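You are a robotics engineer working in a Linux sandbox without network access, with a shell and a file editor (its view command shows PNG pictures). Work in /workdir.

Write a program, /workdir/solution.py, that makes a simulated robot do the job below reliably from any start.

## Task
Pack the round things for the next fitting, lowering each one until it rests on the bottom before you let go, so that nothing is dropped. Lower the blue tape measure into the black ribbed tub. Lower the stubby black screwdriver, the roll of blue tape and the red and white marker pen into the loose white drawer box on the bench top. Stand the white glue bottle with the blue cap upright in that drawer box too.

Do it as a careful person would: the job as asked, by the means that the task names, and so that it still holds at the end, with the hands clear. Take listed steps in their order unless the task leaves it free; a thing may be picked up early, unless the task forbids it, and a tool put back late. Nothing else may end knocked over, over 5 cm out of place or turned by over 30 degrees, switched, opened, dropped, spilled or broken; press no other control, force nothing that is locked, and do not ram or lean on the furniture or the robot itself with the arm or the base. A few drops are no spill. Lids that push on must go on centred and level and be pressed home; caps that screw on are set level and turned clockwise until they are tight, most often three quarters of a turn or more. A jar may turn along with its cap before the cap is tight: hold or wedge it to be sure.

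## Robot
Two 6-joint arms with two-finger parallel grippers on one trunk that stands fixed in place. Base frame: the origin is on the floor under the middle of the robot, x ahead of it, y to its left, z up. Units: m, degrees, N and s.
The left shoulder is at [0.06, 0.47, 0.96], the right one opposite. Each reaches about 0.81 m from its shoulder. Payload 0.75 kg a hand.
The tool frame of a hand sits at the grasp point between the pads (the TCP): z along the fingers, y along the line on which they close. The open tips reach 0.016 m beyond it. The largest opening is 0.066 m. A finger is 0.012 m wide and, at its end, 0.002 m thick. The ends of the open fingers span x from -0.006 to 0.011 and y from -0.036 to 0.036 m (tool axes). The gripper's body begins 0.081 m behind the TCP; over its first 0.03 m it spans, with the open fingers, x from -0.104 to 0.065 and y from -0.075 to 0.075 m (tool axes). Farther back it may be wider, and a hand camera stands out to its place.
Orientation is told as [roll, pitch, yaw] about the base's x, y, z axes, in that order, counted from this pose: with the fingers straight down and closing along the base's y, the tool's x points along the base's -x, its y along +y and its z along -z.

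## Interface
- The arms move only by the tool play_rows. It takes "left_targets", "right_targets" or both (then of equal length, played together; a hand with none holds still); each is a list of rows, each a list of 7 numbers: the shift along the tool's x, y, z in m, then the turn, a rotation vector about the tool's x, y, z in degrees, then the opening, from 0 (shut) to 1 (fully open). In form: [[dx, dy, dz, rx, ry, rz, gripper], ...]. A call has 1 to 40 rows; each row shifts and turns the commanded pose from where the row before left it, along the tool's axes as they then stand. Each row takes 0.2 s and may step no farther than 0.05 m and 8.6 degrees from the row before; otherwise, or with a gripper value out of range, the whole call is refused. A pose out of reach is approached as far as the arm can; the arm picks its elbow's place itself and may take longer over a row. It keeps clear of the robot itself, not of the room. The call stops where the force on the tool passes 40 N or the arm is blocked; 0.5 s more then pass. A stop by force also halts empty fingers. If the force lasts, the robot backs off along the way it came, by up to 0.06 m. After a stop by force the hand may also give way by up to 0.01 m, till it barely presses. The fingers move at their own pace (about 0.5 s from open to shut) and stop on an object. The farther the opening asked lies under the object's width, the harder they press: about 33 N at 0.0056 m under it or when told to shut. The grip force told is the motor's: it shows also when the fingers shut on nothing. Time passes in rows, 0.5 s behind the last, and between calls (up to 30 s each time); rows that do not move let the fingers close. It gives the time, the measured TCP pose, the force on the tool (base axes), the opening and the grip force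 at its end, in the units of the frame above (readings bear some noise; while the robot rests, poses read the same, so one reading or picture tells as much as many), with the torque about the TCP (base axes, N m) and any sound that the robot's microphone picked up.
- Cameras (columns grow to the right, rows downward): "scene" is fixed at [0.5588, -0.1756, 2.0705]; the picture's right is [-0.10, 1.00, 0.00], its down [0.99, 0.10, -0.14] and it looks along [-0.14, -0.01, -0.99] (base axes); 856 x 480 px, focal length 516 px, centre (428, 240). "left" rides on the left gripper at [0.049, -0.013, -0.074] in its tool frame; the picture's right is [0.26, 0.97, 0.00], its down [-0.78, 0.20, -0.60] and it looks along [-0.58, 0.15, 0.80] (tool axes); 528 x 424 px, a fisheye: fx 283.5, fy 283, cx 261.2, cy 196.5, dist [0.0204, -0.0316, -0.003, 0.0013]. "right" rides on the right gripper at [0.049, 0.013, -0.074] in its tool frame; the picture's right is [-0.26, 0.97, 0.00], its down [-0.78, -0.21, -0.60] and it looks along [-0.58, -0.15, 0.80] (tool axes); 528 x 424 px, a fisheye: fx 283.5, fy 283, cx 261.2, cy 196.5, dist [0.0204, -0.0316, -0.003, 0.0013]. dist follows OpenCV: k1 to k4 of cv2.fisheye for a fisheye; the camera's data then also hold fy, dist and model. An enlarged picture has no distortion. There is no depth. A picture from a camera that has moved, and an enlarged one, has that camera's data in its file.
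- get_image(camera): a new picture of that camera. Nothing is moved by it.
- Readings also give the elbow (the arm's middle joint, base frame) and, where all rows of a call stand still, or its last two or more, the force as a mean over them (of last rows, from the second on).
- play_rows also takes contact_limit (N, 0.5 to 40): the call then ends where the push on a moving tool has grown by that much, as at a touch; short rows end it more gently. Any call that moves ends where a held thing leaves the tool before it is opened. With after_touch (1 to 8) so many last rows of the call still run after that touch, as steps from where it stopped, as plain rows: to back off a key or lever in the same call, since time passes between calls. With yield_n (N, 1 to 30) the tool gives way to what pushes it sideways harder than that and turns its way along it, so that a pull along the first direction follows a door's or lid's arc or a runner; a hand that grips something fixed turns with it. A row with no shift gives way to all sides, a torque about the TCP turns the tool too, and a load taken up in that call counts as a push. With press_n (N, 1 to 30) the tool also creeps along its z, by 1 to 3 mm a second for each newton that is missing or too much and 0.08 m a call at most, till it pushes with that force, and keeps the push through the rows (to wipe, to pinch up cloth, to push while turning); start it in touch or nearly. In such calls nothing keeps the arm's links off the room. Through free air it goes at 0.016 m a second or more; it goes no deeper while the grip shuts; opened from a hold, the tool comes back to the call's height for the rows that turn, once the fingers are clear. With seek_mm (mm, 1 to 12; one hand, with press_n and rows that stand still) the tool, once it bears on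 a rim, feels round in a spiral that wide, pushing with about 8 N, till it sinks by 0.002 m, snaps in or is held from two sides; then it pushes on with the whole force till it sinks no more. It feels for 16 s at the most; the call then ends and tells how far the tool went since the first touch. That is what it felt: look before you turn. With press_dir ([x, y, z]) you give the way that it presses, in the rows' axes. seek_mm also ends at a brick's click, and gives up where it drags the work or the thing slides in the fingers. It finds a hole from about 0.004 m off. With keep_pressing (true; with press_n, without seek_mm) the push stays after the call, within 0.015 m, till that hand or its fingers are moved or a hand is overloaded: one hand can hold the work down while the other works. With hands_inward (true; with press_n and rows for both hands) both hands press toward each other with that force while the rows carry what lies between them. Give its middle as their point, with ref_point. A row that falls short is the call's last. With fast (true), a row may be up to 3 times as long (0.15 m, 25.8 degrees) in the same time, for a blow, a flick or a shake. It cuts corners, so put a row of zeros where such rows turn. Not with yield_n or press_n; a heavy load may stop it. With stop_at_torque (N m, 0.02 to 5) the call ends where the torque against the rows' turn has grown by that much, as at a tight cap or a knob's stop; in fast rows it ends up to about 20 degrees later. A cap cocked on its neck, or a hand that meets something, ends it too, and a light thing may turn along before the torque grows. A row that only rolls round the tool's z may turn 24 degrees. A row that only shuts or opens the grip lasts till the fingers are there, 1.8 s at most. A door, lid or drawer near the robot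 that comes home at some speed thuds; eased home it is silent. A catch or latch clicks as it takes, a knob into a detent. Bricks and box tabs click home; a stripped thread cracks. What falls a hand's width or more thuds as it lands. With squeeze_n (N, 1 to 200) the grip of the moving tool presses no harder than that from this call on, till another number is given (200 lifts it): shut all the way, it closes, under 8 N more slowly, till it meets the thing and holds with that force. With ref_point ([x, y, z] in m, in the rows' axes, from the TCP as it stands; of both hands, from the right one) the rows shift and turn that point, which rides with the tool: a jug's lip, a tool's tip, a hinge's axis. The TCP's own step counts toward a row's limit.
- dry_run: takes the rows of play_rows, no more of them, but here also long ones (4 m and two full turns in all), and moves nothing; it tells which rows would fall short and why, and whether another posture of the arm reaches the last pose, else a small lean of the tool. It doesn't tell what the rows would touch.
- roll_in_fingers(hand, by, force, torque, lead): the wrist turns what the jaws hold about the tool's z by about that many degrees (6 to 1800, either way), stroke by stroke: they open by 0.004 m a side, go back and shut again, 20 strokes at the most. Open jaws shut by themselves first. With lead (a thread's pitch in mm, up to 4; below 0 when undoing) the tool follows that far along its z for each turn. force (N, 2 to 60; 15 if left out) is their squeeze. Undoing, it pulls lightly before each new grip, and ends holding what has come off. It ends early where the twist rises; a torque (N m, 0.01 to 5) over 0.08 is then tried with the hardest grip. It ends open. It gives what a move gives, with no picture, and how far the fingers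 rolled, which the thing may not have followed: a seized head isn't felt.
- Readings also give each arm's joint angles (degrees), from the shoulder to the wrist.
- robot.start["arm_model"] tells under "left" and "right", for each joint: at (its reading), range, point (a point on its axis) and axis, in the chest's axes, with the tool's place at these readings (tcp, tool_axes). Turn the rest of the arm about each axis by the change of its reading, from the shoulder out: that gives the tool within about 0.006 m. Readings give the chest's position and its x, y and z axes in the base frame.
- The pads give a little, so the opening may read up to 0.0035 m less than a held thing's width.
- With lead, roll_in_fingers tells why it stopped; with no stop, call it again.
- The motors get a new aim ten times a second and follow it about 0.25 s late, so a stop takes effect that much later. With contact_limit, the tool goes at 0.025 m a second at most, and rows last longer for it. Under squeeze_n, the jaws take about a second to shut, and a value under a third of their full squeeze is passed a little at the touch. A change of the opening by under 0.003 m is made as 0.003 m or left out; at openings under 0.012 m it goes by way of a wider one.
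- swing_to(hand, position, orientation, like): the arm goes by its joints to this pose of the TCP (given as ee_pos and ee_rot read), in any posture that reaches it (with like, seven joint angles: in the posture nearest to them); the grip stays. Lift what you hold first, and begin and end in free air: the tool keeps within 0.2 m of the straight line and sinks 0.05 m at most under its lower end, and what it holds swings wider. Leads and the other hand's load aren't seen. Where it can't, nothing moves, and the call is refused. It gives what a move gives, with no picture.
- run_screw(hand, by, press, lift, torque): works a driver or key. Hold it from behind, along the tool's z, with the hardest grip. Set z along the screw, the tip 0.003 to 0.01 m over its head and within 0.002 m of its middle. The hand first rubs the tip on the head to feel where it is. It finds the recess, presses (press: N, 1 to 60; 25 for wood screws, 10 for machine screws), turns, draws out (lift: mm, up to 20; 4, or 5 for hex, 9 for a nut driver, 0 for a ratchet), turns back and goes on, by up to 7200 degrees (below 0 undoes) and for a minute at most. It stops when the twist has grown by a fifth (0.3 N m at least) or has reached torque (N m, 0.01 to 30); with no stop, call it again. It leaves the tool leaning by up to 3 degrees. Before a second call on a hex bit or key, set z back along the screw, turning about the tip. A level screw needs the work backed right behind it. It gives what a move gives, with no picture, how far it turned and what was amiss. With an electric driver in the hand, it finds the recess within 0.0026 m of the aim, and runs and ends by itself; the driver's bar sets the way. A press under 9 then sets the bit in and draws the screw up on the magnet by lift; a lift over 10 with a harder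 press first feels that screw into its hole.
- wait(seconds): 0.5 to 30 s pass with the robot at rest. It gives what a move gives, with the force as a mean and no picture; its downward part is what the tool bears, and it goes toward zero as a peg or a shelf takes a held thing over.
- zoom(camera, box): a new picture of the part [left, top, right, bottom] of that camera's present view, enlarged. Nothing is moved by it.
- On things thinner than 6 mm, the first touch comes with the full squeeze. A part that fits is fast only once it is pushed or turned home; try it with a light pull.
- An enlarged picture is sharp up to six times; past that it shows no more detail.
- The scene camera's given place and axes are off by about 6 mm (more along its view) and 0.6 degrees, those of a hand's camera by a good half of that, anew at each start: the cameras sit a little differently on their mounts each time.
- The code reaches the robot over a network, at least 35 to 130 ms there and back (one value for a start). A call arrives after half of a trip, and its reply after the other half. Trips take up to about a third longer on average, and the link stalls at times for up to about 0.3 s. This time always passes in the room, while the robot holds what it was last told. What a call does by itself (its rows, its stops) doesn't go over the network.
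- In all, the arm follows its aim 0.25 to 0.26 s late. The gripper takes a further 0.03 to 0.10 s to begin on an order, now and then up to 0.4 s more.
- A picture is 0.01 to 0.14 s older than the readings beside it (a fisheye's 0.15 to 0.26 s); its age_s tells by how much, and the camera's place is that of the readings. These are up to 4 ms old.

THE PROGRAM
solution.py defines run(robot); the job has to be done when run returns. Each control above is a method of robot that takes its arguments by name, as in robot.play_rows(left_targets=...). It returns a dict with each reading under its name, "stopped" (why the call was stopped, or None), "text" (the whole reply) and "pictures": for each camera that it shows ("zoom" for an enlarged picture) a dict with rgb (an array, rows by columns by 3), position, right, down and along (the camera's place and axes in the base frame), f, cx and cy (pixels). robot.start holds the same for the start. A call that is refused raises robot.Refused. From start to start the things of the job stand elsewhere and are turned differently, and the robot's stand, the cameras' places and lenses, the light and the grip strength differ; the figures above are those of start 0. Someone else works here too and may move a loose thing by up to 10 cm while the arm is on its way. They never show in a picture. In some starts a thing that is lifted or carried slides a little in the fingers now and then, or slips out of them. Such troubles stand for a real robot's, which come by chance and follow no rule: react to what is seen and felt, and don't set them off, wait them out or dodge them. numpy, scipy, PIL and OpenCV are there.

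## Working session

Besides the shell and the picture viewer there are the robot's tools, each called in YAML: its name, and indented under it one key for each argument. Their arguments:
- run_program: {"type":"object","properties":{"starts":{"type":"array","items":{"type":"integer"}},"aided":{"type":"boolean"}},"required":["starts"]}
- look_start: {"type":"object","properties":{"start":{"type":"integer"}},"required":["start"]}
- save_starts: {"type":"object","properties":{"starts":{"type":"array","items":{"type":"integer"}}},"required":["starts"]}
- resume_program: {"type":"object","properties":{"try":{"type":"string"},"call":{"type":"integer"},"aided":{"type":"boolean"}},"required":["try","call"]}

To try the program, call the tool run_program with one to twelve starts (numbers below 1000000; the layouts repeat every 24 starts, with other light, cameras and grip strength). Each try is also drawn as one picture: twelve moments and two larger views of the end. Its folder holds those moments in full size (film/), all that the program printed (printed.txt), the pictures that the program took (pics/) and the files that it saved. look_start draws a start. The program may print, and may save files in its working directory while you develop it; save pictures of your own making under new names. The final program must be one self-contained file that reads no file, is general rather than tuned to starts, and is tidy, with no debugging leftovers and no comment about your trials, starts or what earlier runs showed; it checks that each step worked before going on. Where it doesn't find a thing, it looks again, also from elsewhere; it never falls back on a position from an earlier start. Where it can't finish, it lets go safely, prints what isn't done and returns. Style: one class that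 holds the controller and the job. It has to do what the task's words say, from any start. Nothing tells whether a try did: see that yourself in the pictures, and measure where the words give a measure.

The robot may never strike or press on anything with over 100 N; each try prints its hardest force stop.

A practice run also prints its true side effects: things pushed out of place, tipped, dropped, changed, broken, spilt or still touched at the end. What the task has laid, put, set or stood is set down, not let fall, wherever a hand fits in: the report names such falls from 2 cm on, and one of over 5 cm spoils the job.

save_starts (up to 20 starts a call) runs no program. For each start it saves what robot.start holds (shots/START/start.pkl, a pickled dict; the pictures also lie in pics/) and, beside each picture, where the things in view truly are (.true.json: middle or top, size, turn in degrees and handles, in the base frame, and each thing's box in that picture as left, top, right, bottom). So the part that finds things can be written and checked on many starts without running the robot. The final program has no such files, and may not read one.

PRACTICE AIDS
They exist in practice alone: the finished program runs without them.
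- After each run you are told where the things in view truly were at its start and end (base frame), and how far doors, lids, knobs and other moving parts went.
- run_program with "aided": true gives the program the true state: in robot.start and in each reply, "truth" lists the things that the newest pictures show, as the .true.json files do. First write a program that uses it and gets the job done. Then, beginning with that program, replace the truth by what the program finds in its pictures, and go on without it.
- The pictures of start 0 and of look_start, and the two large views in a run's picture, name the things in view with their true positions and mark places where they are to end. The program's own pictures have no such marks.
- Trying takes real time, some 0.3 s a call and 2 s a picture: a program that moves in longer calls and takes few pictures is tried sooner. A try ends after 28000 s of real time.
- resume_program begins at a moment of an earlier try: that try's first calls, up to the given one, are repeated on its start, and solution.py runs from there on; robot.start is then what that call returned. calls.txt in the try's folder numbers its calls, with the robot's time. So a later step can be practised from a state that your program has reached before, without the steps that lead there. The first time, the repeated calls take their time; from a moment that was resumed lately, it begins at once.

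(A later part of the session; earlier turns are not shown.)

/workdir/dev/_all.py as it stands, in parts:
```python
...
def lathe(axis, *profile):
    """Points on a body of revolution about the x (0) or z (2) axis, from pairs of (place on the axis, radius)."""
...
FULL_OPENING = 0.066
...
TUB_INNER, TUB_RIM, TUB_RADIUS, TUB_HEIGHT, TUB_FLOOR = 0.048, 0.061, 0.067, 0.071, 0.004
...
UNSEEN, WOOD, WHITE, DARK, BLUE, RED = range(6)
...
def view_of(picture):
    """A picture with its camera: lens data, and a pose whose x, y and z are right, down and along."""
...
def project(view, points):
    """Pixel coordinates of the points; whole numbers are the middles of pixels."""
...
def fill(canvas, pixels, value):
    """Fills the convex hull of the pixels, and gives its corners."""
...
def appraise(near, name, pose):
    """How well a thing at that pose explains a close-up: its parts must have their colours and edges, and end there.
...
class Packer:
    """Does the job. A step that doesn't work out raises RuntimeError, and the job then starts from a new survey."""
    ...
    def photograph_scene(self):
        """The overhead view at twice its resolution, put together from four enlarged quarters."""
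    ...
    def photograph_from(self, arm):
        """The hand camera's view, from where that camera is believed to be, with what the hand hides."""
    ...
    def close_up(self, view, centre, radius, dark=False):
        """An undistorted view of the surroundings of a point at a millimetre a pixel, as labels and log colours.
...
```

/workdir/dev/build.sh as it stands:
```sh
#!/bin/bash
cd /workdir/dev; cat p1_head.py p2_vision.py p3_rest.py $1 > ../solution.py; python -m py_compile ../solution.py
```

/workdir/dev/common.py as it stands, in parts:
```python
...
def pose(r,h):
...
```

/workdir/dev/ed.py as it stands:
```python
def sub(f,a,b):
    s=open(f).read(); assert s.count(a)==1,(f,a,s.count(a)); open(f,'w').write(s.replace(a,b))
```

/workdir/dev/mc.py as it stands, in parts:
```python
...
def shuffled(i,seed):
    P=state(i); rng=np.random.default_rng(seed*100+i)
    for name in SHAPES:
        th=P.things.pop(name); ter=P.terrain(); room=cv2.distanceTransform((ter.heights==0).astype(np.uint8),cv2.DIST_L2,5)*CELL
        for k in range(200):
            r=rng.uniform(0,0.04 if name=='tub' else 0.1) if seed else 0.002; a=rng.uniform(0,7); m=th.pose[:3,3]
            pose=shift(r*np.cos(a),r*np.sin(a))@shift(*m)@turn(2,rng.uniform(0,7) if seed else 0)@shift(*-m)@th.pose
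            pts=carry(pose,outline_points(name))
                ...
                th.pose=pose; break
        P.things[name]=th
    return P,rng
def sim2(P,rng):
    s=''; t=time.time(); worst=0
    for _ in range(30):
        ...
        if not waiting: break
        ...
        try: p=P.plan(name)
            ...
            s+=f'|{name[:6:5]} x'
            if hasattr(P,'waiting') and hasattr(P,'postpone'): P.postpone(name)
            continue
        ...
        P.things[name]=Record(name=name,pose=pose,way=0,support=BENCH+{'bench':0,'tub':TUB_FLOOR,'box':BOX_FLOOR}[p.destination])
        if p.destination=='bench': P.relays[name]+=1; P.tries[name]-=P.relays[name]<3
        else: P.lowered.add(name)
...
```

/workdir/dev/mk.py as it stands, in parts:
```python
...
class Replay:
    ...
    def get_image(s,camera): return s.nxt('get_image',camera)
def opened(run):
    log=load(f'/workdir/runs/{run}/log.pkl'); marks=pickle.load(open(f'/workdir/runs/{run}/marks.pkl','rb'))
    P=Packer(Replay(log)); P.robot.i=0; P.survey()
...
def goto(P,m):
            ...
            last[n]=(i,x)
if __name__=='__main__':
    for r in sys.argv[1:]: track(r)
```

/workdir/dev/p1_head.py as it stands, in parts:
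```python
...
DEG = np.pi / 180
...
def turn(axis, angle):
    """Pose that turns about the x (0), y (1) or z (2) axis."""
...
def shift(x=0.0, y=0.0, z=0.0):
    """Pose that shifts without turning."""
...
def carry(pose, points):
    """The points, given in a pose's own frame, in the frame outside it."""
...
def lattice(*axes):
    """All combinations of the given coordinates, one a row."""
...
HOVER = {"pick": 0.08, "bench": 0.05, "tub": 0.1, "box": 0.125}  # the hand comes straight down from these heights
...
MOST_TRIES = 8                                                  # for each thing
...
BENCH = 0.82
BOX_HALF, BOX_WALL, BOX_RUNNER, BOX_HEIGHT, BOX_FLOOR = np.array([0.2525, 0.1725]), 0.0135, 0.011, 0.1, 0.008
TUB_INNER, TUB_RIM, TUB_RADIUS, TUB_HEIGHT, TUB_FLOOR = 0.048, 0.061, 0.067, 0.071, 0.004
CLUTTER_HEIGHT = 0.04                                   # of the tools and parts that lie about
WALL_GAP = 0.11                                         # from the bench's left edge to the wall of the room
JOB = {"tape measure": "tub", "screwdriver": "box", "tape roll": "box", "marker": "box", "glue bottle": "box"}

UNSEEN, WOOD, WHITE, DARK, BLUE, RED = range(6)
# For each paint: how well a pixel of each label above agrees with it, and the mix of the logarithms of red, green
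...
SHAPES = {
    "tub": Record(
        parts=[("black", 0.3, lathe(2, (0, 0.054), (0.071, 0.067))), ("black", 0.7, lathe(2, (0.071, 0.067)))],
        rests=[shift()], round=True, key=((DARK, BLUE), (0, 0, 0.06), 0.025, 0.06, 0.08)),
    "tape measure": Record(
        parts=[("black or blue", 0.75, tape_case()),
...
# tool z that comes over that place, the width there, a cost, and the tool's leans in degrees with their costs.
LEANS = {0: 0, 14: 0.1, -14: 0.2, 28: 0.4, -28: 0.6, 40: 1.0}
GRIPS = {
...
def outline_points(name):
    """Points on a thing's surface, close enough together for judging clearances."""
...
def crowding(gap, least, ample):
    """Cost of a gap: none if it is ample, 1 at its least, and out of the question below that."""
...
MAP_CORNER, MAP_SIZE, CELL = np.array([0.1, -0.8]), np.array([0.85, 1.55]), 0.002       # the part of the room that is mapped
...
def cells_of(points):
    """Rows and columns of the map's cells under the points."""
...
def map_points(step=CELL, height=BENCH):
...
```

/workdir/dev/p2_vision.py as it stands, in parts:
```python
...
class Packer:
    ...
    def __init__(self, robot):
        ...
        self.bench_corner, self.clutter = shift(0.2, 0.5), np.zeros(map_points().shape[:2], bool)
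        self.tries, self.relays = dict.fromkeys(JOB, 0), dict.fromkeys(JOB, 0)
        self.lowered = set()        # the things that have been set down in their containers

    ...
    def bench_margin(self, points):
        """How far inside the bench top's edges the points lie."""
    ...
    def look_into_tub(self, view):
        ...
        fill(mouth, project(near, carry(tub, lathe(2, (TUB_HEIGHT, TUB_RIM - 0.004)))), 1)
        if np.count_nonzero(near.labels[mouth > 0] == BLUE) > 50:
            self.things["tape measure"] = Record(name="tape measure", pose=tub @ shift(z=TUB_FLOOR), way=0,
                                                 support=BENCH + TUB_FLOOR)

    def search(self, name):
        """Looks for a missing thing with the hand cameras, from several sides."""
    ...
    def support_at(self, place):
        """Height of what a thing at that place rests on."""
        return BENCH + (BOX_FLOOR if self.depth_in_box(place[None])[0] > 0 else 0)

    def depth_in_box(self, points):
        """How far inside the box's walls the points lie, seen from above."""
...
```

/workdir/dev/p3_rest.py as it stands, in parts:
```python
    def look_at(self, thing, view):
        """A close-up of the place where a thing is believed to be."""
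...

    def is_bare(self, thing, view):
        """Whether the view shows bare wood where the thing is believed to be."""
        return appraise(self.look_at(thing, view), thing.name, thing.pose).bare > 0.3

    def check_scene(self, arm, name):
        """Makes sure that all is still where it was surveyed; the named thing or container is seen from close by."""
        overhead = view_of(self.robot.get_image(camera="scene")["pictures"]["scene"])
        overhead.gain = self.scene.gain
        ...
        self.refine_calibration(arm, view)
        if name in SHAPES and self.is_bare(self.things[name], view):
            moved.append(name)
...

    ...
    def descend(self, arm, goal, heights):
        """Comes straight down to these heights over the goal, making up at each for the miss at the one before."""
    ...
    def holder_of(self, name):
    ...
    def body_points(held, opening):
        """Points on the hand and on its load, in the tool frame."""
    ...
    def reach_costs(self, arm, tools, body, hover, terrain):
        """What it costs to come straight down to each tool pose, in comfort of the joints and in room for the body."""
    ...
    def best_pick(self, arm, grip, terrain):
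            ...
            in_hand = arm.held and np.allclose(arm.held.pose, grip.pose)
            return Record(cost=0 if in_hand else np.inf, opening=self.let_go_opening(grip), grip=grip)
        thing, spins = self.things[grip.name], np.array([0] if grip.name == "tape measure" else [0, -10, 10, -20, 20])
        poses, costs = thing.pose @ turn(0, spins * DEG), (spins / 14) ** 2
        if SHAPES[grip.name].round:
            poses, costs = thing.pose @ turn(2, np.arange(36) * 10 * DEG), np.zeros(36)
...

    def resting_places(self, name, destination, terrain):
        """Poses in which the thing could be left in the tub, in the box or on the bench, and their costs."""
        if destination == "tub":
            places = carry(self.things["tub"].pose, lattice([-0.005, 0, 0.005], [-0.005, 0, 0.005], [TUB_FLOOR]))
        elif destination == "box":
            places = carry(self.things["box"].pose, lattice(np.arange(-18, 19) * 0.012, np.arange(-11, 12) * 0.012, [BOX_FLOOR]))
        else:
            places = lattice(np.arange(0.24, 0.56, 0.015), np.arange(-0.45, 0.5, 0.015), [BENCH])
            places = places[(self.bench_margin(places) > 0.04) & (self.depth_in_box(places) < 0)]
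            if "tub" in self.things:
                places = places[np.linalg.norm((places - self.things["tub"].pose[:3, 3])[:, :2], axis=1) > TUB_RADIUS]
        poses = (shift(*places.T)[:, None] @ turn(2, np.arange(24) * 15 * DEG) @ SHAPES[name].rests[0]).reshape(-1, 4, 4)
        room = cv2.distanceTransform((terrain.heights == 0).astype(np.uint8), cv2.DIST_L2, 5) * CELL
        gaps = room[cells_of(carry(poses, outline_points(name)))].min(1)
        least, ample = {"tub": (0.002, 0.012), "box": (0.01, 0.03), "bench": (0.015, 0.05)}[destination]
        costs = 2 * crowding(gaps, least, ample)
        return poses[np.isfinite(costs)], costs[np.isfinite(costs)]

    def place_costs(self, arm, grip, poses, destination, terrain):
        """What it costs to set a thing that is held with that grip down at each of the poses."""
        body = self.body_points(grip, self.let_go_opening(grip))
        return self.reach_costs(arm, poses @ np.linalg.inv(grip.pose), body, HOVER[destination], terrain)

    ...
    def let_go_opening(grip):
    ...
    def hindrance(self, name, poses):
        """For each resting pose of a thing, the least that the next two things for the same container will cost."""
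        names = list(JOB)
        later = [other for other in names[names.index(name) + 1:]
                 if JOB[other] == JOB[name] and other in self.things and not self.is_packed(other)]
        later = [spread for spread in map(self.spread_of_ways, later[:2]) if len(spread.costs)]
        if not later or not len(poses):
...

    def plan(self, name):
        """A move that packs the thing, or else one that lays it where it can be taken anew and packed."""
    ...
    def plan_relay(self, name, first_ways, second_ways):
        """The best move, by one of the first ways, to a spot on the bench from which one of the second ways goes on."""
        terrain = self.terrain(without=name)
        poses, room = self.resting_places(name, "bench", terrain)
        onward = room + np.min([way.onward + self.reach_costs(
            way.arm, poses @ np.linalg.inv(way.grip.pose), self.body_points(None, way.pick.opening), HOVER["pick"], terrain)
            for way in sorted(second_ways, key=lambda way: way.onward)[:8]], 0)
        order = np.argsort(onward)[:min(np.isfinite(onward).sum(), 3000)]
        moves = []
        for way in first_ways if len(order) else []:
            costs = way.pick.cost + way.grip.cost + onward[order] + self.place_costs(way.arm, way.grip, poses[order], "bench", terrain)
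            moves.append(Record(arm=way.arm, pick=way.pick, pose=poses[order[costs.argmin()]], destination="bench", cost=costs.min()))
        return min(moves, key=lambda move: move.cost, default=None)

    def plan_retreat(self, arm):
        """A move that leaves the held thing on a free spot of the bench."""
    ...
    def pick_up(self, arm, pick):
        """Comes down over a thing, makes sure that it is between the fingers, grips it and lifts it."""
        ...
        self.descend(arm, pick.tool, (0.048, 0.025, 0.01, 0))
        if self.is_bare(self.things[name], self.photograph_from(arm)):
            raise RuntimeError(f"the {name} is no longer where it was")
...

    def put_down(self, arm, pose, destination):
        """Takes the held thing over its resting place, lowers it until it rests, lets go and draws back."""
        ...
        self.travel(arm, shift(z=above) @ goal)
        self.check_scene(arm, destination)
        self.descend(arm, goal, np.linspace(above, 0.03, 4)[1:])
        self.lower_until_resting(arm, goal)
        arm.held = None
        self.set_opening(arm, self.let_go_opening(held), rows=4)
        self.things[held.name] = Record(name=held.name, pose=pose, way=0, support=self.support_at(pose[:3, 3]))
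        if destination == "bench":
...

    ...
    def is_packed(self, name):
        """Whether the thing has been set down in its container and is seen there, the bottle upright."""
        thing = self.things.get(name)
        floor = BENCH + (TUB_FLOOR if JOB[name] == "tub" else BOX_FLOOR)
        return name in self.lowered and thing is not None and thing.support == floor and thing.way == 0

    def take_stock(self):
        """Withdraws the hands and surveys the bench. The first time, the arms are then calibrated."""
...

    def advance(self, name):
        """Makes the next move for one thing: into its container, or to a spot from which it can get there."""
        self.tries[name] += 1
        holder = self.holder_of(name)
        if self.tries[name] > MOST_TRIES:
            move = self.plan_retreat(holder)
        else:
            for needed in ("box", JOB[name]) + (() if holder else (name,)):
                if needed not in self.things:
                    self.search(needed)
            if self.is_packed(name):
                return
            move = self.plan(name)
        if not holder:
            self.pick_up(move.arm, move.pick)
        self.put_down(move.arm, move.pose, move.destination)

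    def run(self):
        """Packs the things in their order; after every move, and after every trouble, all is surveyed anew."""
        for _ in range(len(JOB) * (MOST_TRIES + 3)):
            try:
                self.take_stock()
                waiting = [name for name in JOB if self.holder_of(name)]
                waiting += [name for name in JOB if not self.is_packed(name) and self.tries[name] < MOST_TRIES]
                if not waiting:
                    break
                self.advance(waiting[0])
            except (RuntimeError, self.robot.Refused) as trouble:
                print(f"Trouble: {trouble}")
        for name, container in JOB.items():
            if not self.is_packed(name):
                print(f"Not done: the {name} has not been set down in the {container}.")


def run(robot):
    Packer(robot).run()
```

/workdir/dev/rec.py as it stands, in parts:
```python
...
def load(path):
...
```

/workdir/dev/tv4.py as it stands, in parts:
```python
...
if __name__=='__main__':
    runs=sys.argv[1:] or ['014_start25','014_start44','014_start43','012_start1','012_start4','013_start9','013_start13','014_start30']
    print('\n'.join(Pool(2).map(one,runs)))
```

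```bash
cd /workdir/dev; python - <<'E'
from ed import sub
f='p1_head.py'
sub(f,'''"marker": "box", "glue bottle": "box"}
''','''"marker": "box", "glue bottle": "box"}
STEP = {"tape measure": 1, "screwdriver": 2, "tape roll": 2, "marker": 2, "glue bottle": 3}
''')
sub(f,'-28: 0.6, 40: 1.0}','-28: 0.6, 40: 1.0, -40: 1.2}')
f='p2_vision.py'
sub(f,'''        self.tries, self.relays = dict.fromkeys(JOB, 0), dict.fromkeys(JOB, 0)
''','''        self.tries, self.relays, self.delays = (dict.fromkeys(JOB, 0) for _ in range(3))
''')
f='p3_rest.py'
s=open(f).read()
a=s.index('    def resting_places'); b=s.index('    def place_costs')
s=s[:a]+'''    def resting_places(self, name, destination, terrain):
        """Poses in which the thing could be left in the tub, in the box or on the bench, and their costs."""
        free = terrain.heights == 0
        if destination == "tub":
            places = carry(self.things["tub"].pose, lattice([0], [0], [TUB_FLOOR]))
        elif destination == "box":
            places = carry(self.things["box"].pose, lattice(np.arange(-18, 19) * 0.012, np.arange(-11, 12) * 0.012, [BOX_FLOOR]))
        else:
            places = lattice(np.arange(0.22, 0.56, 0.012), np.arange(-0.45, 0.5, 0.012), [BENCH])
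            places = places[self.depth_in_box(places) < 0]
            free &= self.bench_margin(map_points()) > 0
            if "tub" in self.things:
                places = places[np.linalg.norm((places - self.things["tub"].pose[:3, 3])[:, :2], axis=1) > TUB_RADIUS]
        poses = (shift(*places.T)[:, None] @ turn(2, np.arange(24) * 15 * DEG) @ SHAPES[name].rests[0]).reshape(-1, 4, 4)
        room = cv2.distanceTransform(free.astype(np.uint8), cv2.DIST_L2, 5) * CELL
        gaps = room[cells_of(carry(poses, outline_points(name)))].min(1)
        least, ample = {"tub": (0.002, 0.004), "box": (0.01, 0.03), "bench": (0.012, 0.05)}[destination]
        costs = 2 * crowding(gaps, least, ample)
        return poses[np.isfinite(costs)], costs[np.isfinite(costs)]

'''+s[b:]
open(f,'w').write(s)
sub(f,'''        names = list(JOB)
        later = [other for other in names[names.index(name) + 1:]
                 if JOB[other] == JOB[name] and other in self.things and not self.is_packed(other)]
''','''        later = [other for other in self.waiting() if other != name and JOB[other] == JOB[name] and other in self.things]
''')
sub(f,'''        """The best move, by one of the first ways, to a spot on the bench from which one of the second ways goes on."""
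        terrain = self.terrain(without=name)
        poses, room = self.resting_places(name, "bench", terrain)
        onward = room + np.min([way.onward + self.reach_costs(
            way.arm, poses @ np.linalg.inv(way.grip.pose), self.body_points(None, way.pick.opening), HOVER["pick"], terrain)
            for way in sorted(second_ways, key=lambda way: way.onward)[:8]], 0)
''','''        """The best move, by one of the first ways, to a spot on the bench from which one of the second ways goes on.

        The second pick must have room to spare, as the thing won't come to lie exactly as planned. The longer the
        thing has had to wait, the less is asked.
        """
        terrain = self.terrain(without=name)
        poses, room = self.resting_places(name, "bench", terrain)
        onward = np.full(len(poses), np.inf)
        for way in sorted(second_ways, key=lambda way: way.onward)[:12]:
            body = self.body_points(None, way.pick.opening)
            costs = self.reach_costs(way.arm, poses @ np.linalg.inv(way.grip.pose), body, HOVER["pick"], terrain)
            costs[costs > 1 + 0.7 * self.delays[name]] = np.inf
            onward = np.minimum(onward, room + costs + way.onward)
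''')
sub(f,'''    def take_stock(self):''','''    def waiting(self):
        """The things that are still to be tried, in the order of the steps.

        One for which there is no way yet falls back: first behind the others of its step, which may be in its way.
        """
        names = [name for name in JOB if self.holder_of(name) or not self.is_packed(name) and self.tries[name] < MOST_TRIES]
        return sorted(names, key=lambda name: (not self.holder_of(name), STEP[name] + self.delays[name] / 4))

    def take_stock(self):''')
s=open(f).read()
a=s.index('    def advance'); b=s.index('def run(robot)')
s=s[:a]+'''    def advance(self, name):
        """Makes the next move for one thing: into its container, or to a spot from which it can get there."""
        self.tries[name] += 1
        holder = self.holder_of(name)
        if self.tries[name] > MOST_TRIES:
            move = self.plan_retreat(holder)
        else:
            try:
                for needed in ("box", JOB[name]) + (() if holder else (name,)):
                    if needed not in self.things:
                        self.search(needed)
                if self.is_packed(name):
                    return
                move = self.plan(name)
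            except RuntimeError:
                self.delays[name] += 1
                raise
        if not holder:
            self.pick_up(move.arm, move.pick)
        self.put_down(move.arm, move.pose, move.destination)

    def run(self):
        """Packs the things in their order; after every move, and after every trouble, all is surveyed anew."""
        for _ in range(len(JOB) * (MOST_TRIES + 3)):
            try:
                self.take_stock()
                if not self.waiting():
                    break
                self.advance(self.waiting()[0])
            except (RuntimeError, self.robot.Refused) as trouble:
                print(f"Trouble: {trouble}")
        for name, container in JOB.items():
            if not self.is_packed(name):
                print(f"Not done: the {name} has not been set down in the {container}.")


'''+s[b:]
open(f,'w').write(s)
s=open('mc.py').read()
s=s.replace("if hasattr(P,'waiting') and hasattr(P,'postpone'): P.postpone(name)","P.delays[name]+=1").replace("; P.tries[name]-=P.relays[name]<3","")
s=s.replace('''        if p.destination=='bench': P.relays''','''        if p.destination=='bench' and P.relays[name]==0 and rng.random()<0.5: s+='~'; shove(P,name,rng,0.06,0.1,0.3)
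        if p.destination=='bench': P.relays''')
s=s.replace('''    for name in SHAPES:
        th=P.things.pop(name);''','''    for name in SHAPES: shove(P,name,rng,0,(0.04 if name=='tub' else 0.1) if seed>0 else 0.002,7 if seed>0 else 0)
    return P,rng
def shove(P,name,rng,lo,hi,yaw):
    if True:
        th=P.things.pop(name);''').replace("r=rng.uniform(0,0.04 if name=='tub' else 0.1) if seed else 0.002;","r=rng.uniform(lo,hi);").replace("rng.uniform(0,7) if seed else 0)@","rng.uniform(-yaw,yaw))@").replace("        P.things[name]=th\n    return P,rng\n","        P.things[name]=th\n").replace("default_rng(seed*100+i)","default_rng(abs(seed*100+i))")
open('mc.py','w').write(s)
E
time python mc.py '[(6,0),(6,-1),(6,-2),(6,-3),(0,0),(0,-1),(0,-2),(19,0),(19,-1),(1,0)]'
```

```text
(6, 0) [] |tm r 1|sd x|tr l 5|mr l 5|sd r> 6|sd l 0|gb l 0 43s
(6, -1) [] |tm r 1|sd x|tr l 5|mr l 5|sd r> 6|sd l 0|gb l 0 43s
(6, -2) [] |tm r 1|sd x|tr l 5|mr l 5|sd r> 5~|sd l 2|gb l 0 44s
(6, -3) [] |tm r 1|sd x|tr l 5|mr l 4|sd r> 5|sd l 0|gb l 0 44s
(0, 0) [] |tm r 2|sd r 7|tr l 3|mr l 1|gb l 0 11s
(0, -1) [] |tm r 2|sd r 7|tr l 3|mr l 1|gb l 0 11s
(0, -2) [] |tm r 2|sd r 7|tr l 3|mr l 1|gb l 0 11s
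(19, 0) [] |tm r 1|sd r 10|tr l 8|mr l 5|gb l 1 9s
(19, -1) [] |tm r 1|sd r 10|tr l 8|mr l 5|gb l 1 8s
(1, 0) [] |tm r 1|sd r 7|tr l 5|mr l 2|gb l 0 9s
failed 0 of 10
real	2m1.567s
user	3m52.920s
sys	0m3.491s
```

```bash
cd /workdir/dev; python - <<'E'
from ed import sub
f='p3_rest.py'
sub(f,'''            return Record(cost=0 if in_hand else np.inf, opening=self.let_go_opening(grip), grip=grip)
''','''            return Record(cost=0 if in_hand else np.inf, opening=self.let_go_opening(grip), grip=grip)
        if self.things[grip.name].support == BENCH + TUB_FLOOR:             # how it lies in there can't be seen
            return Record(cost=np.inf, opening=FULL_OPENING, grip=grip)
''')
sub(f,'''        self.check_scene(arm, destination)
        self.descend(arm, goal, np.linspace(above, 0.03, 4)[1:])
''','''        if self.tries[held.name] <= MOST_TRIES:                             # a thing that is given up goes by feel alone
            self.check_scene(arm, destination)
            self.descend(arm, goal, np.linspace(above, 0.03, 4)[1:])
''')
E
cat > bb.py <<'E'
"""bare values at every check, blue counts in the tub"""
from mk import *
from multiprocessing import Pool
cv2.setNumThreads(1)
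def one(run):
    log=load(f'/workdir/runs/{run}/log.pkl'); marks=pickle.load(open(f'/workdir/runs/{run}/marks.pkl','rb'))
    P=Packer(Replay(log)); P.scene=P.photograph_scene(); out=[]
    bare=lambda n,v: float(appraise(P.look_at(P.things[n],v),n,P.things[n].pose).bare)
    for m in marks:
        goto(P,m)
        if m[1]=='check':
            h,n=m[6]; ov=view_of(P.robot.get_image('scene')['pictures']['scene']); ov.gain=P.scene.gain
            out+=[('over',o,bare(o,ov),run,m[0]) for o in P.things if o in SHAPES]
            if n in SHAPES: out.append(('hover',n,bare(n,P.photograph_from(P.arms[h])),run,m[0]))
            last=n
        elif m[1]=='grip' and m[6][1][0]==0:
            P.robot.i=m[0]-1; out.append(('grasp',last,bare(last,P.photograph_from(P.arms[m[6][0]])),run,m[0]))
        elif m[1]=='survey' and 'tub' in P.things:
            v=P.photograph_scene(); tub=P.things['tub'].pose
            near=P.close_up(v,tub[:3,3]+[0,0,TUB_HEIGHT],TUB_RADIUS+0.02); mouth=np.zeros_like(near.labels)
            fill(mouth,project(near,carry(tub,lathe(2,(TUB_HEIGHT,TUB_RIM-0.004)))),1)
            t=P.things.get('tape measure'); out.append(('blue','in' if t is not None and t.support>BENCH else 'empty',np.count_nonzero(near.labels[mouth>0]==BLUE),run,m[0]))
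    return out
if __name__=='__main__':
    runs=[os.path.basename(os.path.dirname(d)) for d in sorted(glob.glob('/workdir/runs/'+(sys.argv[1] if sys.argv[1:] else '01[1-4]')+'_start*/marks.pkl'))]
    R=sum(Pool(2).map(one,runs),[])
    for k in sorted({r[:2] for r in R}):
        rs=sorted([r for r in R if r[:2]==k and r[3]!='014_start25'],key=lambda r:r[2]*(1 if k[1]=='in' else -1))
        print(k,len(rs),' '.join(f"{r[2]:.2f}({r[3][1:].replace('start','')}:{r[4]})" for r in rs[:5]))
E
time python bb.py; ./build.sh tail_dev.py
```

```text
('blue', 'empty') 86 1063.00(14_2028:61) 976.00(13_16:61) 953.00(13_14:63) 924.00(12_1:84) 918.00(12_1:119)
('blue', 'in') 112 566.00(13_18:207) 567.00(13_18:101) 569.00(13_18:136) 570.00(13_18:171) 578.00(13_18:243)
('grasp', 'glue bottle') 28 0.06(14_24:239) 0.05(13_15:184) 0.04(14_45:179) 0.02(14_44:177) 0.02(12_4:189)
('grasp', 'marker') 28 0.05(12_2:155) 0.04(13_11:148) 0.03(12_3:154) 0.03(14_45:145) 0.03(14_24:204)
('grasp', 'screwdriver') 38 0.07(13_9:74) 0.05(12_4:84) 0.04(13_16:73) 0.04(14_47:75) 0.04(14_24:75)
('grasp', 'tape measure') 28 0.08(12_6:47) 0.06(12_2:47) 0.06(13_10:40) 0.05(14_1027:39) 0.05(14_30:39)
('grasp', 'tape roll') 28 0.01(14_30:139) 0.00(13_11:112) 0.00(14_45:110) 0.00(12_2:118) 0.00(12_8:118)
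('hover', 'glue bottle') 28 0.10(12_4:182) 0.06(13_15:177) 0.05(14_45:172) 0.04(14_24:232) 0.04(14_44:170)
('hover', 'marker') 30 0.03(14_44:136) 0.02(12_7:161) 0.02(14_47:139) 0.02(12_1:163) 0.02(14_45:138)
('hover', 'screwdriver') 43 0.07(14_46:68) 0.07(12_8:76) 0.06(14_44:66) 0.06(13_11:68) 0.06(13_15:70)
('hover', 'tape measure') 28 0.07(12_6:40) 0.06(14_1027:32) 0.05(12_2:40) 0.05(14_30:32) 0.04(14_24:32)
('hover', 'tape roll') 29 0.16(13_13:104) 0.01(14_24:161) 0.01(14_45:103) 0.01(12_3:111) 0.01(14_30:132)
('hover', 'tub') 28 0.02(12_1:51) 0.01(14_43:58) 0.01(12_4:52) 0.01(14_45:43) 0.01(14_1027:43)
('over', 'glue bottle') 280 0.08(14_24:197) 0.08(13_13:155) 0.08(13_13:131) 0.07(14_24:80) 0.07(14_24:173)
('over', 'marker') 280 0.06(13_13:155) 0.06(14_1027:43) 0.06(14_1027:129) 0.06(14_1027:81) 0.06(14_1027:117)
('over', 'screwdriver') 270 0.18(13_13:32) 0.17(12_2:52) 0.16(13_13:43) 0.16(14_45:43) 0.15(12_2:40)
('over', 'tape measure') 201 0.07(13_11:32) 0.05(12_1:40) 0.04(13_15:33) 0.04(13_13:32) 0.04(14_44:32)
('over', 'tape roll') 280 0.11(13_13:104) 0.00(13_12:130) 0.00(12_1:125) 0.00(13_9:167) 0.00(11_0:40)
('over', 'tub') 308 0.06(14_30:99) 0.06(13_16:66) 0.06(13_16:101) 0.06(13_16:172) 0.06(13_16:113)
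real	0m25.211s
user	0m42.995s
sys	0m2.251s
```

```bash
cd /workdir/dev; python - <<'E'
from ed import sub
f='p3_rest.py'
sub(f,'''    def is_bare(self, thing, view):
        """Whether the view shows bare wood where the thing is believed to be."""
        return appraise(self.look_at(thing, view), thing.name, thing.pose).bare > 0.3
''','''    def is_bare(self, thing, view, share=0.3):
        """Whether the view shows bare wood over that share of where the thing is believed to be."""
        return appraise(self.look_at(thing, view), thing.name, thing.pose).bare > share
''')
sub(f,'self.is_bare(self.things[name], view):','self.is_bare(self.things[name], view, 0.2):')
sub(f,'self.is_bare(self.things[name], self.photograph_from(arm)):','self.is_bare(self.things[name], self.photograph_from(arm), 0.2):')
sub(f,'support=self.support_at(pose[:3, 3]))','support=FLOOR[destination])')
sub(f,'''        floor = BENCH + (TUB_FLOOR if JOB[name] == "tub" else BOX_FLOOR)
''','')
sub(f,'thing.support == floor and','thing.support == FLOOR[JOB[name]] and')
sub(f,'.support == BENCH + TUB_FLOOR:             #','.support == FLOOR["tub"]:                  #')
sub('p1_head.py','CLUTTER_HEIGHT = 0.04','FLOOR = {"bench": BENCH, "tub": BENCH + TUB_FLOOR, "box": BENCH + BOX_FLOOR}\nCLUTTER_HEIGHT = 0.04')
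f='p2_vision.py'
sub(f,'support=BENCH + TUB_FLOOR)','support=FLOOR["tub"])')
sub(f,'return BENCH + (BOX_FLOOR if self.depth_in_box(place[None])[0] > 0 else 0)','return FLOOR["box" if self.depth_in_box(place[None])[0] > 0 else "bench"]')
sub(f,'== BLUE) > 50:','== BLUE) > 150:')
E
python bb.py 014 | head -2; sed -i "s/t is not None and t.support>BENCH/t is not None and t.pose[2,3]>BENCH+0.002/" bb.py; python bb.py | head -2; ./build.sh tail_dev.py
```

```text
('blue', 'empty') 10 1063.00(14_2028:61) 898.00(14_30:62) 821.00(14_43:77) 732.00(14_46:63) 723.00(14_24:63)
('blue', 'in') 64 602.00(14_1027:183) 605.00(14_1027:226) 606.00(14_1027:219) 606.00(14_1027:247) 606.00(14_1027:254)
('blue', 'empty') 58 924.00(12_1:84) 918.00(12_1:119) 914.00(12_1:193) 911.00(12_1:158) 834.00(12_3:106)
('blue', 'in') 140 566.00(13_18:207) 567.00(13_18:101) 569.00(13_18:136) 570.00(13_18:64) 570.00(13_18:171)
```

run_program:
  starts: [43,44,25,30,1027,24,179,192]
  aided: true

```text
start 43: the program ran to its end; ended at 388 s after 213 calls; force stops 0; side effects: none; picture: runs/021_start43/film.png
truly, at the start (base frame, m): tape measure middle [0.313, -0.247, 0.853], turned -160.0 degrees; ribbed tub middle [0.363, -0.101, 0.855], turned 99.0 degrees; stubby screwdriver middle [0.367, -0.38, 0.836], turned -128.0 degrees; drawer box middle [0.647, 0.013, 0.87], turned -94.0 degrees; masking tape middle [0.361, 0.268, 0.832], turned -83.0 degrees; marker pen middle [0.242, 0.118, 0.829], turned 116.0 degrees; glue bottle middle [0.403, 0.46, 0.902], turned 49.0 degrees; glue bottle cap middle [0.403, 0.46, 0.976], turned 49.0 degrees
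truly, at the end (base frame, m): tape measure middle [0.361, -0.101, 0.857], turned 150.0 degrees; ribbed tub middle [0.363, -0.101, 0.855], turned 99.0 degrees; stubby screwdriver middle [0.428, -0.359, 0.836], turned -134.0 degrees; drawer box middle [0.647, 0.013, 0.87], turned -94.0 degrees; masking tape middle [0.607, 0.061, 0.84], turned -14.0 degrees; marker pen middle [0.618, -0.104, 0.837], turned 15.0 degrees; glue bottle middle [0.536, -0.015, 0.91], turned -41.0 degrees
truly, parts that move: left release lever of the drawer box slides from 0 (shut) to 4 (open) mm: -0 at the start, -0 to -0 on the way, -0 at the end; first runner screw slides from 0 (shut) to 12 (open) mm: 0 at the start, 0 to 0 on the way, 0 at the end; second runner screw slides from 0 (shut) to 12 (open) mm: 0 at the start, 0 to 0 on the way, 0 at the end; right release lever of the drawer box slides from 0 (shut) to 4 (open) mm: -0 at the start, -0 to -0 on the way, -0 at the end; first nail slides from 0 (shut) to 14 (open) mm: 0 at the start, 0 to 0 on the way, 0 at the end; third runner screw slides from 0 (shut) to 12 (open) mm: 0 at the start, 0 to 0 on the way, 0 at the end; second nail slides from 0 (shut) to 14 (open) mm: 0 at the start, 0 to 0 on the way, 0 at the end; drill chuck turns from 0 (shut) to 360 (open) degrees: 0 at the start, 0 to 0 on the way, 0 at the end
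Trouble: the screwdriver is no longer where it was
Trouble: the screwdriver can't be reached
Trouble: the screwdriver can't be reached
Trouble: the screwdriver can't be reached
Trouble: the screwdriver can't be reached
Trouble: the screwdriver can't be reached
Trouble: the screwdriver can't be reached
Trouble: the screwdriver can't be reached
Not done: the screwdriver has not been set down in the box.

start 44: the program ran to its end; ended at 408 s after 241 calls; force stops 0; side effects: none; picture: runs/021_start44/film.png
truly, at the start (base frame, m): tape measure middle [0.347, -0.388, 0.853], turned 127.0 degrees; ribbed tub middle [0.293, -0.123, 0.855], turned -179.0 degrees; stubby screwdriver middle [0.386, -0.283, 0.836], turned -140.0 degrees; drawer box middle [0.597, 0.083, 0.87], turned 90.0 degrees; masking tape middle [0.287, 0.302, 0.832], turned -108.0 degrees; marker pen middle [0.287, 0.006, 0.829], turned 159.0 degrees; glue bottle middle [0.427, 0.451, 0.902], turned 85.0 degrees; glue bottle cap middle [0.427, 0.451, 0.976], turned 85.0 degrees
truly, at the end (base frame, m): tape measure middle [0.292, -0.121, 0.857], turned 149.0 degrees; ribbed tub middle [0.293, -0.123, 0.855], turned -179.0 degrees; stubby screwdriver middle [0.554, -0.035, 0.844], turned -150.0 degrees; drawer box middle [0.597, 0.083, 0.87], turned 90.0 degrees; masking tape middle [0.597, 0.238, 0.84], turned -44.0 degrees; marker pen middle [0.574, 0.129, 0.837], turned 165.0 degrees; glue bottle middle [0.501, 0.07, 0.91], turned 30.0 degrees; glue bottle cap middle [0.501, 0.07, 0.984], turned 30.0 degrees
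truly, parts that move: right release lever of the drawer box slides from 0 (shut) to 4 (open) mm: -0 at the start, -0 to -0 on the way, -0 at the end; first runner screw slides from 0 (shut) to 12 (open) mm: 0 at the start, 0 to 0 on the way, 0 at the end; second runner screw slides from 0 (shut) to 12 (open) mm: 0 at the start, 0 to 0 on the way, 0 at the end; third runner screw slides from 0 (shut) to 12 (open) mm: 0 at the start, 0 to 0 on the way, 0 at the end; left release lever of the drawer box slides from 0 (shut) to 4 (open) mm: -0 at the start, -0 to -0 on the way, -0 at the end; first nail slides from 0 (shut) to 14 (open) mm: 0 at the start, 0 to 0 on the way, 0 at the end; third nail slides from 0 (shut) to 14 (open) mm: 0 at the start, 0 to 0 on the way, 0 at the end; second nail slides from 0 (shut) to 14 (open) mm: 0 at the start, 0 to 0 on the way, 0 at the end

start 25: the program ran to its end; ended at 362 s after 219 calls; force stops 0; side effects: none; picture: runs/021_start25/film.png
truly, at the start (base frame, m): tape measure middle [0.421, -0.33, 0.853], turned -83.0 degrees; ribbed tub middle [0.33, -0.143, 0.855], turned 0.0 degrees; stubby screwdriver middle [0.288, -0.34, 0.836], turned 156.0 degrees; drawer box middle [0.643, 0.033, 0.87], turned 85.0 degrees; masking tape middle [0.332, 0.332, 0.832], turned -27.0 degrees; marker pen middle [0.354, 0.061, 0.829], turned 35.0 degrees; glue bottle middle [0.404, 0.479, 0.902], turned -146.0 degrees; glue bottle cap middle [0.404, 0.479, 0.976], turned -146.0 degrees
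truly, at the end (base frame, m): tape measure middle [0.327, -0.142, 0.857], turned 0.0 degrees; ribbed tub middle [0.33, -0.143, 0.855], turned 0.0 degrees; stubby screwdriver middle [0.588, -0.081, 0.844], turned -164.0 degrees; drawer box middle [0.643, 0.033, 0.87], turned 85.0 degrees; masking tape middle [0.592, 0.047, 0.84], turned 28.0 degrees; marker pen middle [0.621, 0.152, 0.837], turned -14.0 degrees; glue bottle middle [0.648, 0.213, 0.91], turned 155.0 degrees
truly, parts that move: right release lever of the drawer box slides from 0 (shut) to 4 (open) mm: -0 at the start, -0 to -0 on the way, -0 at the end; first runner screw slides from 0 (shut) to 12 (open) mm: 0 at the start, 0 to 0 on the way, 0 at the end; second runner screw slides from 0 (shut) to 12 (open) mm: 0 at the start, 0 to 0 on the way, 0 at the end; left release lever of the drawer box slides from 0 (shut) to 4 (open) mm: -0 at the start, -0 to -0 on the way, -0 at the end; third runner screw slides from 0 (shut) to 12 (open) mm: 0 at the start, 0 to 0 on the way, 0 at the end; drill chuck turns from 0 (shut) to 360 (open) degrees: 0 at the start, 0 to 0 on the way, 0 at the end; drill battery release button turns from 0 (shut) to 12 (open) degrees: -0 at the start, -0 to -0 on the way, -0 at the end; drill trigger slides from 0 (shut) to 8 (open) mm: -0 at the start, -0 to -0 on the way, -0 at the end
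Trouble: something is in the way of the left hand

start 30: the program ran to its end; ended at 429 s after 248 calls; force stops 0; side effects: none; picture: runs/021_start30/film.png
truly, at the start (base frame, m): tape measure middle [0.348, -0.174, 0.853], turned 159.0 degrees; ribbed tub middle [0.322, -0.018, 0.855], turned -161.0 degrees; stubby screwdriver middle [0.454, -0.279, 0.836], turned -176.0 degrees; drawer box middle [0.615, 0.157, 0.87], turned 86.0 degrees; masking tape middle [0.324, 0.343, 0.832], turned 156.0 degrees; marker pen middle [0.296, 0.142, 0.829], turned 45.0 degrees; glue bottle middle [0.457, 0.512, 0.902], turned -50.0 degrees; glue bottle cap middle [0.457, 0.512, 0.976], turned -50.0 degrees
truly, at the end (base frame, m): tape measure middle [0.321, -0.018, 0.857], turned -14.0 degrees; ribbed tub middle [0.322, -0.018, 0.855], turned -161.0 degrees; stubby screwdriver middle [0.658, 0.248, 0.844], turned -30.0 degrees; drawer box middle [0.615, 0.157, 0.87], turned 86.0 degrees; masking tape middle [0.561, 0.157, 0.84], turned 85.0 degrees; marker pen middle [0.572, 0.304, 0.837], turned 60.0 degrees; glue bottle middle [0.661, 0.333, 0.91], turned -139.0 degrees
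truly, parts that move: left release lever of the drawer box slides from 0 (shut) to 4 (open) mm: -0 at the start, -0 to -0 on the way, -0 at the end; second runner screw slides from 0 (shut) to 12 (open) mm: 0 at the start, 0 to 0 on the way, 0 at the end; third runner screw slides from 0 (shut) to 12 (open) mm: 0 at the start, 0 to 0 on the way, 0 at the end; first runner screw slides from 0 (shut) to 12 (open) mm: 0 at the start, 0 to 0 on the way, 0 at the end; first nail slides from 0 (shut) to 14 (open) mm: 0 at the start, 0 to 0 on the way, 0 at the end; drill chuck turns from 0 (shut) to 360 (open) degrees: 0 at the start, 0 to 0 on the way, 0 at the end
Trouble: the screwdriver can't be reached

start 1027: the program ran to its end; ended at 341 s after 208 calls; force stops 0; side effects: none; picture: runs/021_start1027/film.png
truly, at the start (base frame, m): tape measure middle [0.313, -0.247, 0.853], turned -160.0 degrees; ribbed tub middle [0.363, -0.101, 0.855], turned 99.0 degrees; stubby screwdriver middle [0.367, -0.38, 0.836], turned -128.0 degrees; drawer box middle [0.647, 0.013, 0.87], turned -94.0 degrees; masking tape middle [0.361, 0.268, 0.832], turned -83.0 degrees; marker pen middle [0.242, 0.118, 0.829], turned 116.0 degrees; glue bottle middle [0.403, 0.46, 0.902], turned 49.0 degrees; glue bottle cap middle [0.403, 0.46, 0.976], turned 49.0 degrees
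truly, at the end (base frame, m): tape measure middle [0.364, -0.103, 0.857], turned 151.0 degrees; ribbed tub middle [0.363, -0.101, 0.855], turned 99.0 degrees; stubby screwdriver middle [0.567, -0.124, 0.844], turned -179.0 degrees; drawer box middle [0.647, 0.013, 0.87], turned -94.0 degrees; masking tape middle [0.623, 0.084, 0.84], turned -14.0 degrees; marker pen middle [0.586, 0.17, 0.837], turned -1.0 degrees; glue bottle middle [0.542, 0.02, 0.91], turned -46.0 degrees
truly, parts that move: left release lever of the drawer box slides from 0 (shut) to 4 (open) mm: -0 at the start, -0 to -0 on the way, -0 at the end; first runner screw slides from 0 (shut) to 12 (open) mm: 0 at the start, 0 to 0 on the way, 0 at the end; second runner screw slides from 0 (shut) to 12 (open) mm: 0 at the start, 0 to 0 on the way, 0 at the end; right release lever of the drawer box slides from 0 (shut) to 4 (open) mm: -0 at the start, -0 to -0 on the way, -0 at the end; third runner screw slides from 0 (shut) to 12 (open) mm: 0 at the start, 0 to 0 on the way, 0 at the end; first nail slides from 0 (shut) to 14 (open) mm: 0 at the start, 0 to 0 on the way, 0 at the end; second nail slides from 0 (shut) to 14 (open) mm: 0 at the start, 0 to 0 on the way, 0 at the end; third nail slides from 0 (shut) to 14 (open) mm: 0 at the start, 0 to 0 on the way, 0 at the end

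start 24: the program ran to its end; ended at 405 s after 244 calls; force stops 0; side effects: none; picture: runs/021_start24/film.png
truly, at the start (base frame, m): tape measure middle [0.579, -0.294, 0.853], turned 94.0 degrees; ribbed tub middle [0.382, -0.168, 0.855], turned -4.0 degrees; stubby screwdriver middle [0.455, -0.418, 0.836], turned 84.0 degrees; drawer box middle [0.65, 0.05, 0.87], turned -90.0 degrees; masking tape middle [0.359, 0.338, 0.832], turned -177.0 degrees; marker pen middle [0.352, 0.017, 0.829], turned -23.0 degrees; glue bottle middle [0.523, 0.384, 0.902], turned -99.0 degrees; glue bottle cap middle [0.523, 0.384, 0.976], turned -99.0 degrees
truly, at the end (base frame, m): tape measure middle [0.383, -0.166, 0.857], turned 122.0 degrees; ribbed tub middle [0.382, -0.168, 0.855], turned -4.0 degrees; stubby screwdriver middle [0.686, 0.194, 0.844], turned 3.0 degrees; drawer box middle [0.65, 0.05, 0.87], turned -90.0 degrees; masking tape middle [0.607, 0.062, 0.84], turned -120.0 degrees; marker pen middle [0.608, 0.153, 0.837], turned -15.0 degrees; glue bottle middle [0.59, 0.23, 0.91], turned -144.0 degrees; glue bottle cap middle [0.59, 0.23, 0.984], turned -144.0 degrees
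truly, parts that move: left release lever of the drawer box slides from 0 (shut) to 4 (open) mm: -0 at the start, -0 to -0 on the way, -0 at the end; first runner screw slides from 0 (shut) to 12 (open) mm: 0 at the start, 0 to 0 on the way, 0 at the end; right release lever of the drawer box slides from 0 (shut) to 4 (open) mm: -0 at the start, -0 to -0 on the way, -0 at the end; drill chuck turns from 0 (shut) to 360 (open) degrees: 0 at the start, 0 to 0 on the way, 0 at the end; drill battery release button turns from 0 (shut) to 12 (open) degrees: -0 at the start, -0 to -0 on the way, -0 at the end; second runner screw slides from 0 (shut) to 12 (open) mm: 0 at the start, 0 to 0 on the way, 0 at the end; third runner screw slides from 0 (shut) to 12 (open) mm: 0 at the start, 0 to 0 on the way, 0 at the end; first nail slides from 0 (shut) to 14 (open) mm: 0 at the start, 0 to 0 on the way, 0 at the end

start 179: the program ran to its end; ended at 4229 s after 1572 calls; force stops 0; side effects: none; picture: runs/021_start179/film.png
truly, at the start (base frame, m): tape measure middle [0.439, -0.319, 0.853], turned 6.0 degrees; ribbed tub middle [0.331, -0.136, 0.855], turned -14.0 degrees; stubby screwdriver middle [0.304, -0.279, 0.836], turned 128.0 degrees; drawer box middle [0.6, 0.05, 0.87], turned -90.0 degrees; masking tape middle [0.308, 0.177, 0.832], turned -146.0 degrees; marker pen middle [0.309, 0.01, 0.829], turned 151.0 degrees; glue bottle middle [0.42, 0.462, 0.902], turned 123.0 degrees; glue bottle cap middle [0.42, 0.462, 0.976], turned 123.0 degrees
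truly, at the end (base frame, m): tape measure middle [0.439, -0.319, 0.853], turned 6.0 degrees; ribbed tub middle [0.331, -0.136, 0.855], turned -14.0 degrees; stubby screwdriver middle [0.304, -0.279, 0.836], turned 128.0 degrees; drawer box middle [0.616, 0.047, 0.87], turned -89.0 degrees; masking tape middle [0.603, 0.213, 0.84], turned -90.0 degrees; marker pen middle [0.309, 0.01, 0.829], turned 151.0 degrees; glue bottle middle [0.42, 0.462, 0.902], turned 123.0 degrees; glue bottle cap middle [0.42, 0.462, 0.976], turned 123.0 degrees
truly, parts that move: left release lever of the drawer box slides from 0 (shut) to 4 (open) mm: -0 at the start, -0 to -0 on the way, -0 at the end; first runner screw slides from 0 (shut) to 12 (open) mm: 0 at the start, 0 to 0 on the way, 0 at the end; second runner screw slides from 0 (shut) to 12 (open) mm: 0 at the start, 0 to 0 on the way, 0 at the end; right release lever of the drawer box slides from 0 (shut) to 4 (open) mm: -0 at the start, -0 to -0 on the way, -0 at the end; drill chuck turns from 0 (shut) to 360 (open) degrees: 0 at the start, 0 to 0 on the way, 0 at the end; drill battery release button turns from 0 (shut) to 12 (open) degrees: -0 at the start, -0 to -0 on the way, -0 at the end; first nail slides from 0 (shut) to 14 (open) mm: 0 at the start, 0 to 0 on the way, 0 at the end; third runner screw slides from 0 (shut) to 12 (open) mm: 0 at the start, 0 to 0 on the way, 0 at the end
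Trouble: the tub can't be found
Trouble: the tub can't be found
Trouble: the tub can't be found
Trouble: the tub can't be found
Trouble: the tub can't be found
Trouble: the fingers haven't closed on the screwdriver as they should
Trouble: the screwdriver is no longer where it was
Trouble: the screwdriver can't be reached
Trouble: something is in the way of the left hand
Trouble: the tape roll is no longer where it was
Trouble: the tape roll is no longer where it was
Trouble: the tape roll is no longer where it was
Trouble: the tape roll is no longer where it was
Trouble: the tape roll is no longer where it was
Trouble: the tape roll is no longer where it was
Trouble: the marker can't be found
Trouble: the tub can't be found
Trouble: the screwdriver can't be reached
Trouble: the marker can't be found
Trouble: the tub can't be found
Trouble: the screwdriver can't be reached
Trouble: the marker can't be found
Trouble: the tub can't be found
Trouble: the screwdriver can't be reached
Trouble: the marker can't be found
Trouble: the screwdriver can't be reached
Trouble: the marker can't be found
Trouble: the screwdriver is no longer where it was
Trouble: the fingers haven't closed on the glue bottle as they should
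Trouble: the fingers haven't closed on the glue bottle as they should
Trouble: the screwdriver is no longer where it was
Trouble: the fingers haven't closed on the glue bottle as they should
Trouble: the fingers haven't closed on the glue bottle as they should
Trouble: the screwdriver is no longer where it was
Trouble: the fingers haven't closed on the glue bottle as they should
Trouble: the screwdriver can't be reached
Trouble: the marker can't be found
Trouble: the marker can't be found
Trouble: the marker can't be found
Not done: the tape measure has not been set down in the tub.
Not done: the screwdriver has not been set down in the box.
Not done: the tape roll has not been set down in the box.
Not done: the marker has not been set down in the box.
Not done: the glue bottle has not been set down in the box.

start 192: the program ran to its end; ended at 333 s after 209 calls; force stops 0; side effects: none; picture: runs/021_start192/film.png
truly, at the start (base frame, m): tape measure middle [0.579, -0.294, 0.853], turned 94.0 degrees; ribbed tub middle [0.382, -0.168, 0.855], turned -4.0 degrees; stubby screwdriver middle [0.455, -0.418, 0.836], turned 84.0 degrees; drawer box middle [0.65, 0.05, 0.87], turned -90.0 degrees; masking tape middle [0.359, 0.338, 0.832], turned -177.0 degrees; marker pen middle [0.352, 0.017, 0.829], turned -22.0 degrees; glue bottle middle [0.523, 0.384, 0.902], turned -99.0 degrees; glue bottle cap middle [0.523, 0.384, 0.976], turned -99.0 degrees
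truly, at the end (base frame, m): tape measure middle [0.383, -0.167, 0.857], turned 121.0 degrees; ribbed tub middle [0.382, -0.168, 0.855], turned -4.0 degrees; stubby screwdriver middle [0.635, -0.068, 0.844], turned 16.0 degrees; drawer box middle [0.65, 0.05, 0.87], turned -90.0 degrees; masking tape middle [0.607, 0.071, 0.84], turned -120.0 degrees; marker pen middle [0.609, 0.167, 0.837], turned 1.0 degrees; glue bottle middle [0.555, 0.229, 0.91], turned -99.0 degrees; glue bottle cap middle [0.555, 0.229, 0.984], turned -99.0 degrees
truly, parts that move: left release lever of the drawer box slides from 0 (shut) to 4 (open) mm: -0 at the start, -0 to -0 on the way, -0 at the end; first runner screw slides from 0 (shut) to 12 (open) mm: 0 at the start, 0 to 0 on the way, 0 at the end; second runner screw slides from 0 (shut) to 12 (open) mm: 0 at the start, 0 to 0 on the way, 0 at the end; right release lever of the drawer box slides from 0 (shut) to 4 (open) mm: -0 at the start, -0 to -0 on the way, -0 at the end; drill chuck turns from 0 (shut) to 360 (open) degrees: 0 at the start, 0 to 0 on the way, 0 at the end; drill battery release button turns from 0 (shut) to 12 (open) degrees: -0 at the start, -0 to -0 on the way, -0 at the end; third runner screw slides from 0 (shut) to 12 (open) mm: 0 at the start, 0 to 0 on the way, 0 at the end; first nail slides from 0 (shut) to 14 (open) mm: 0 at the start, 0 to 0 on the way, 0 at the end
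```

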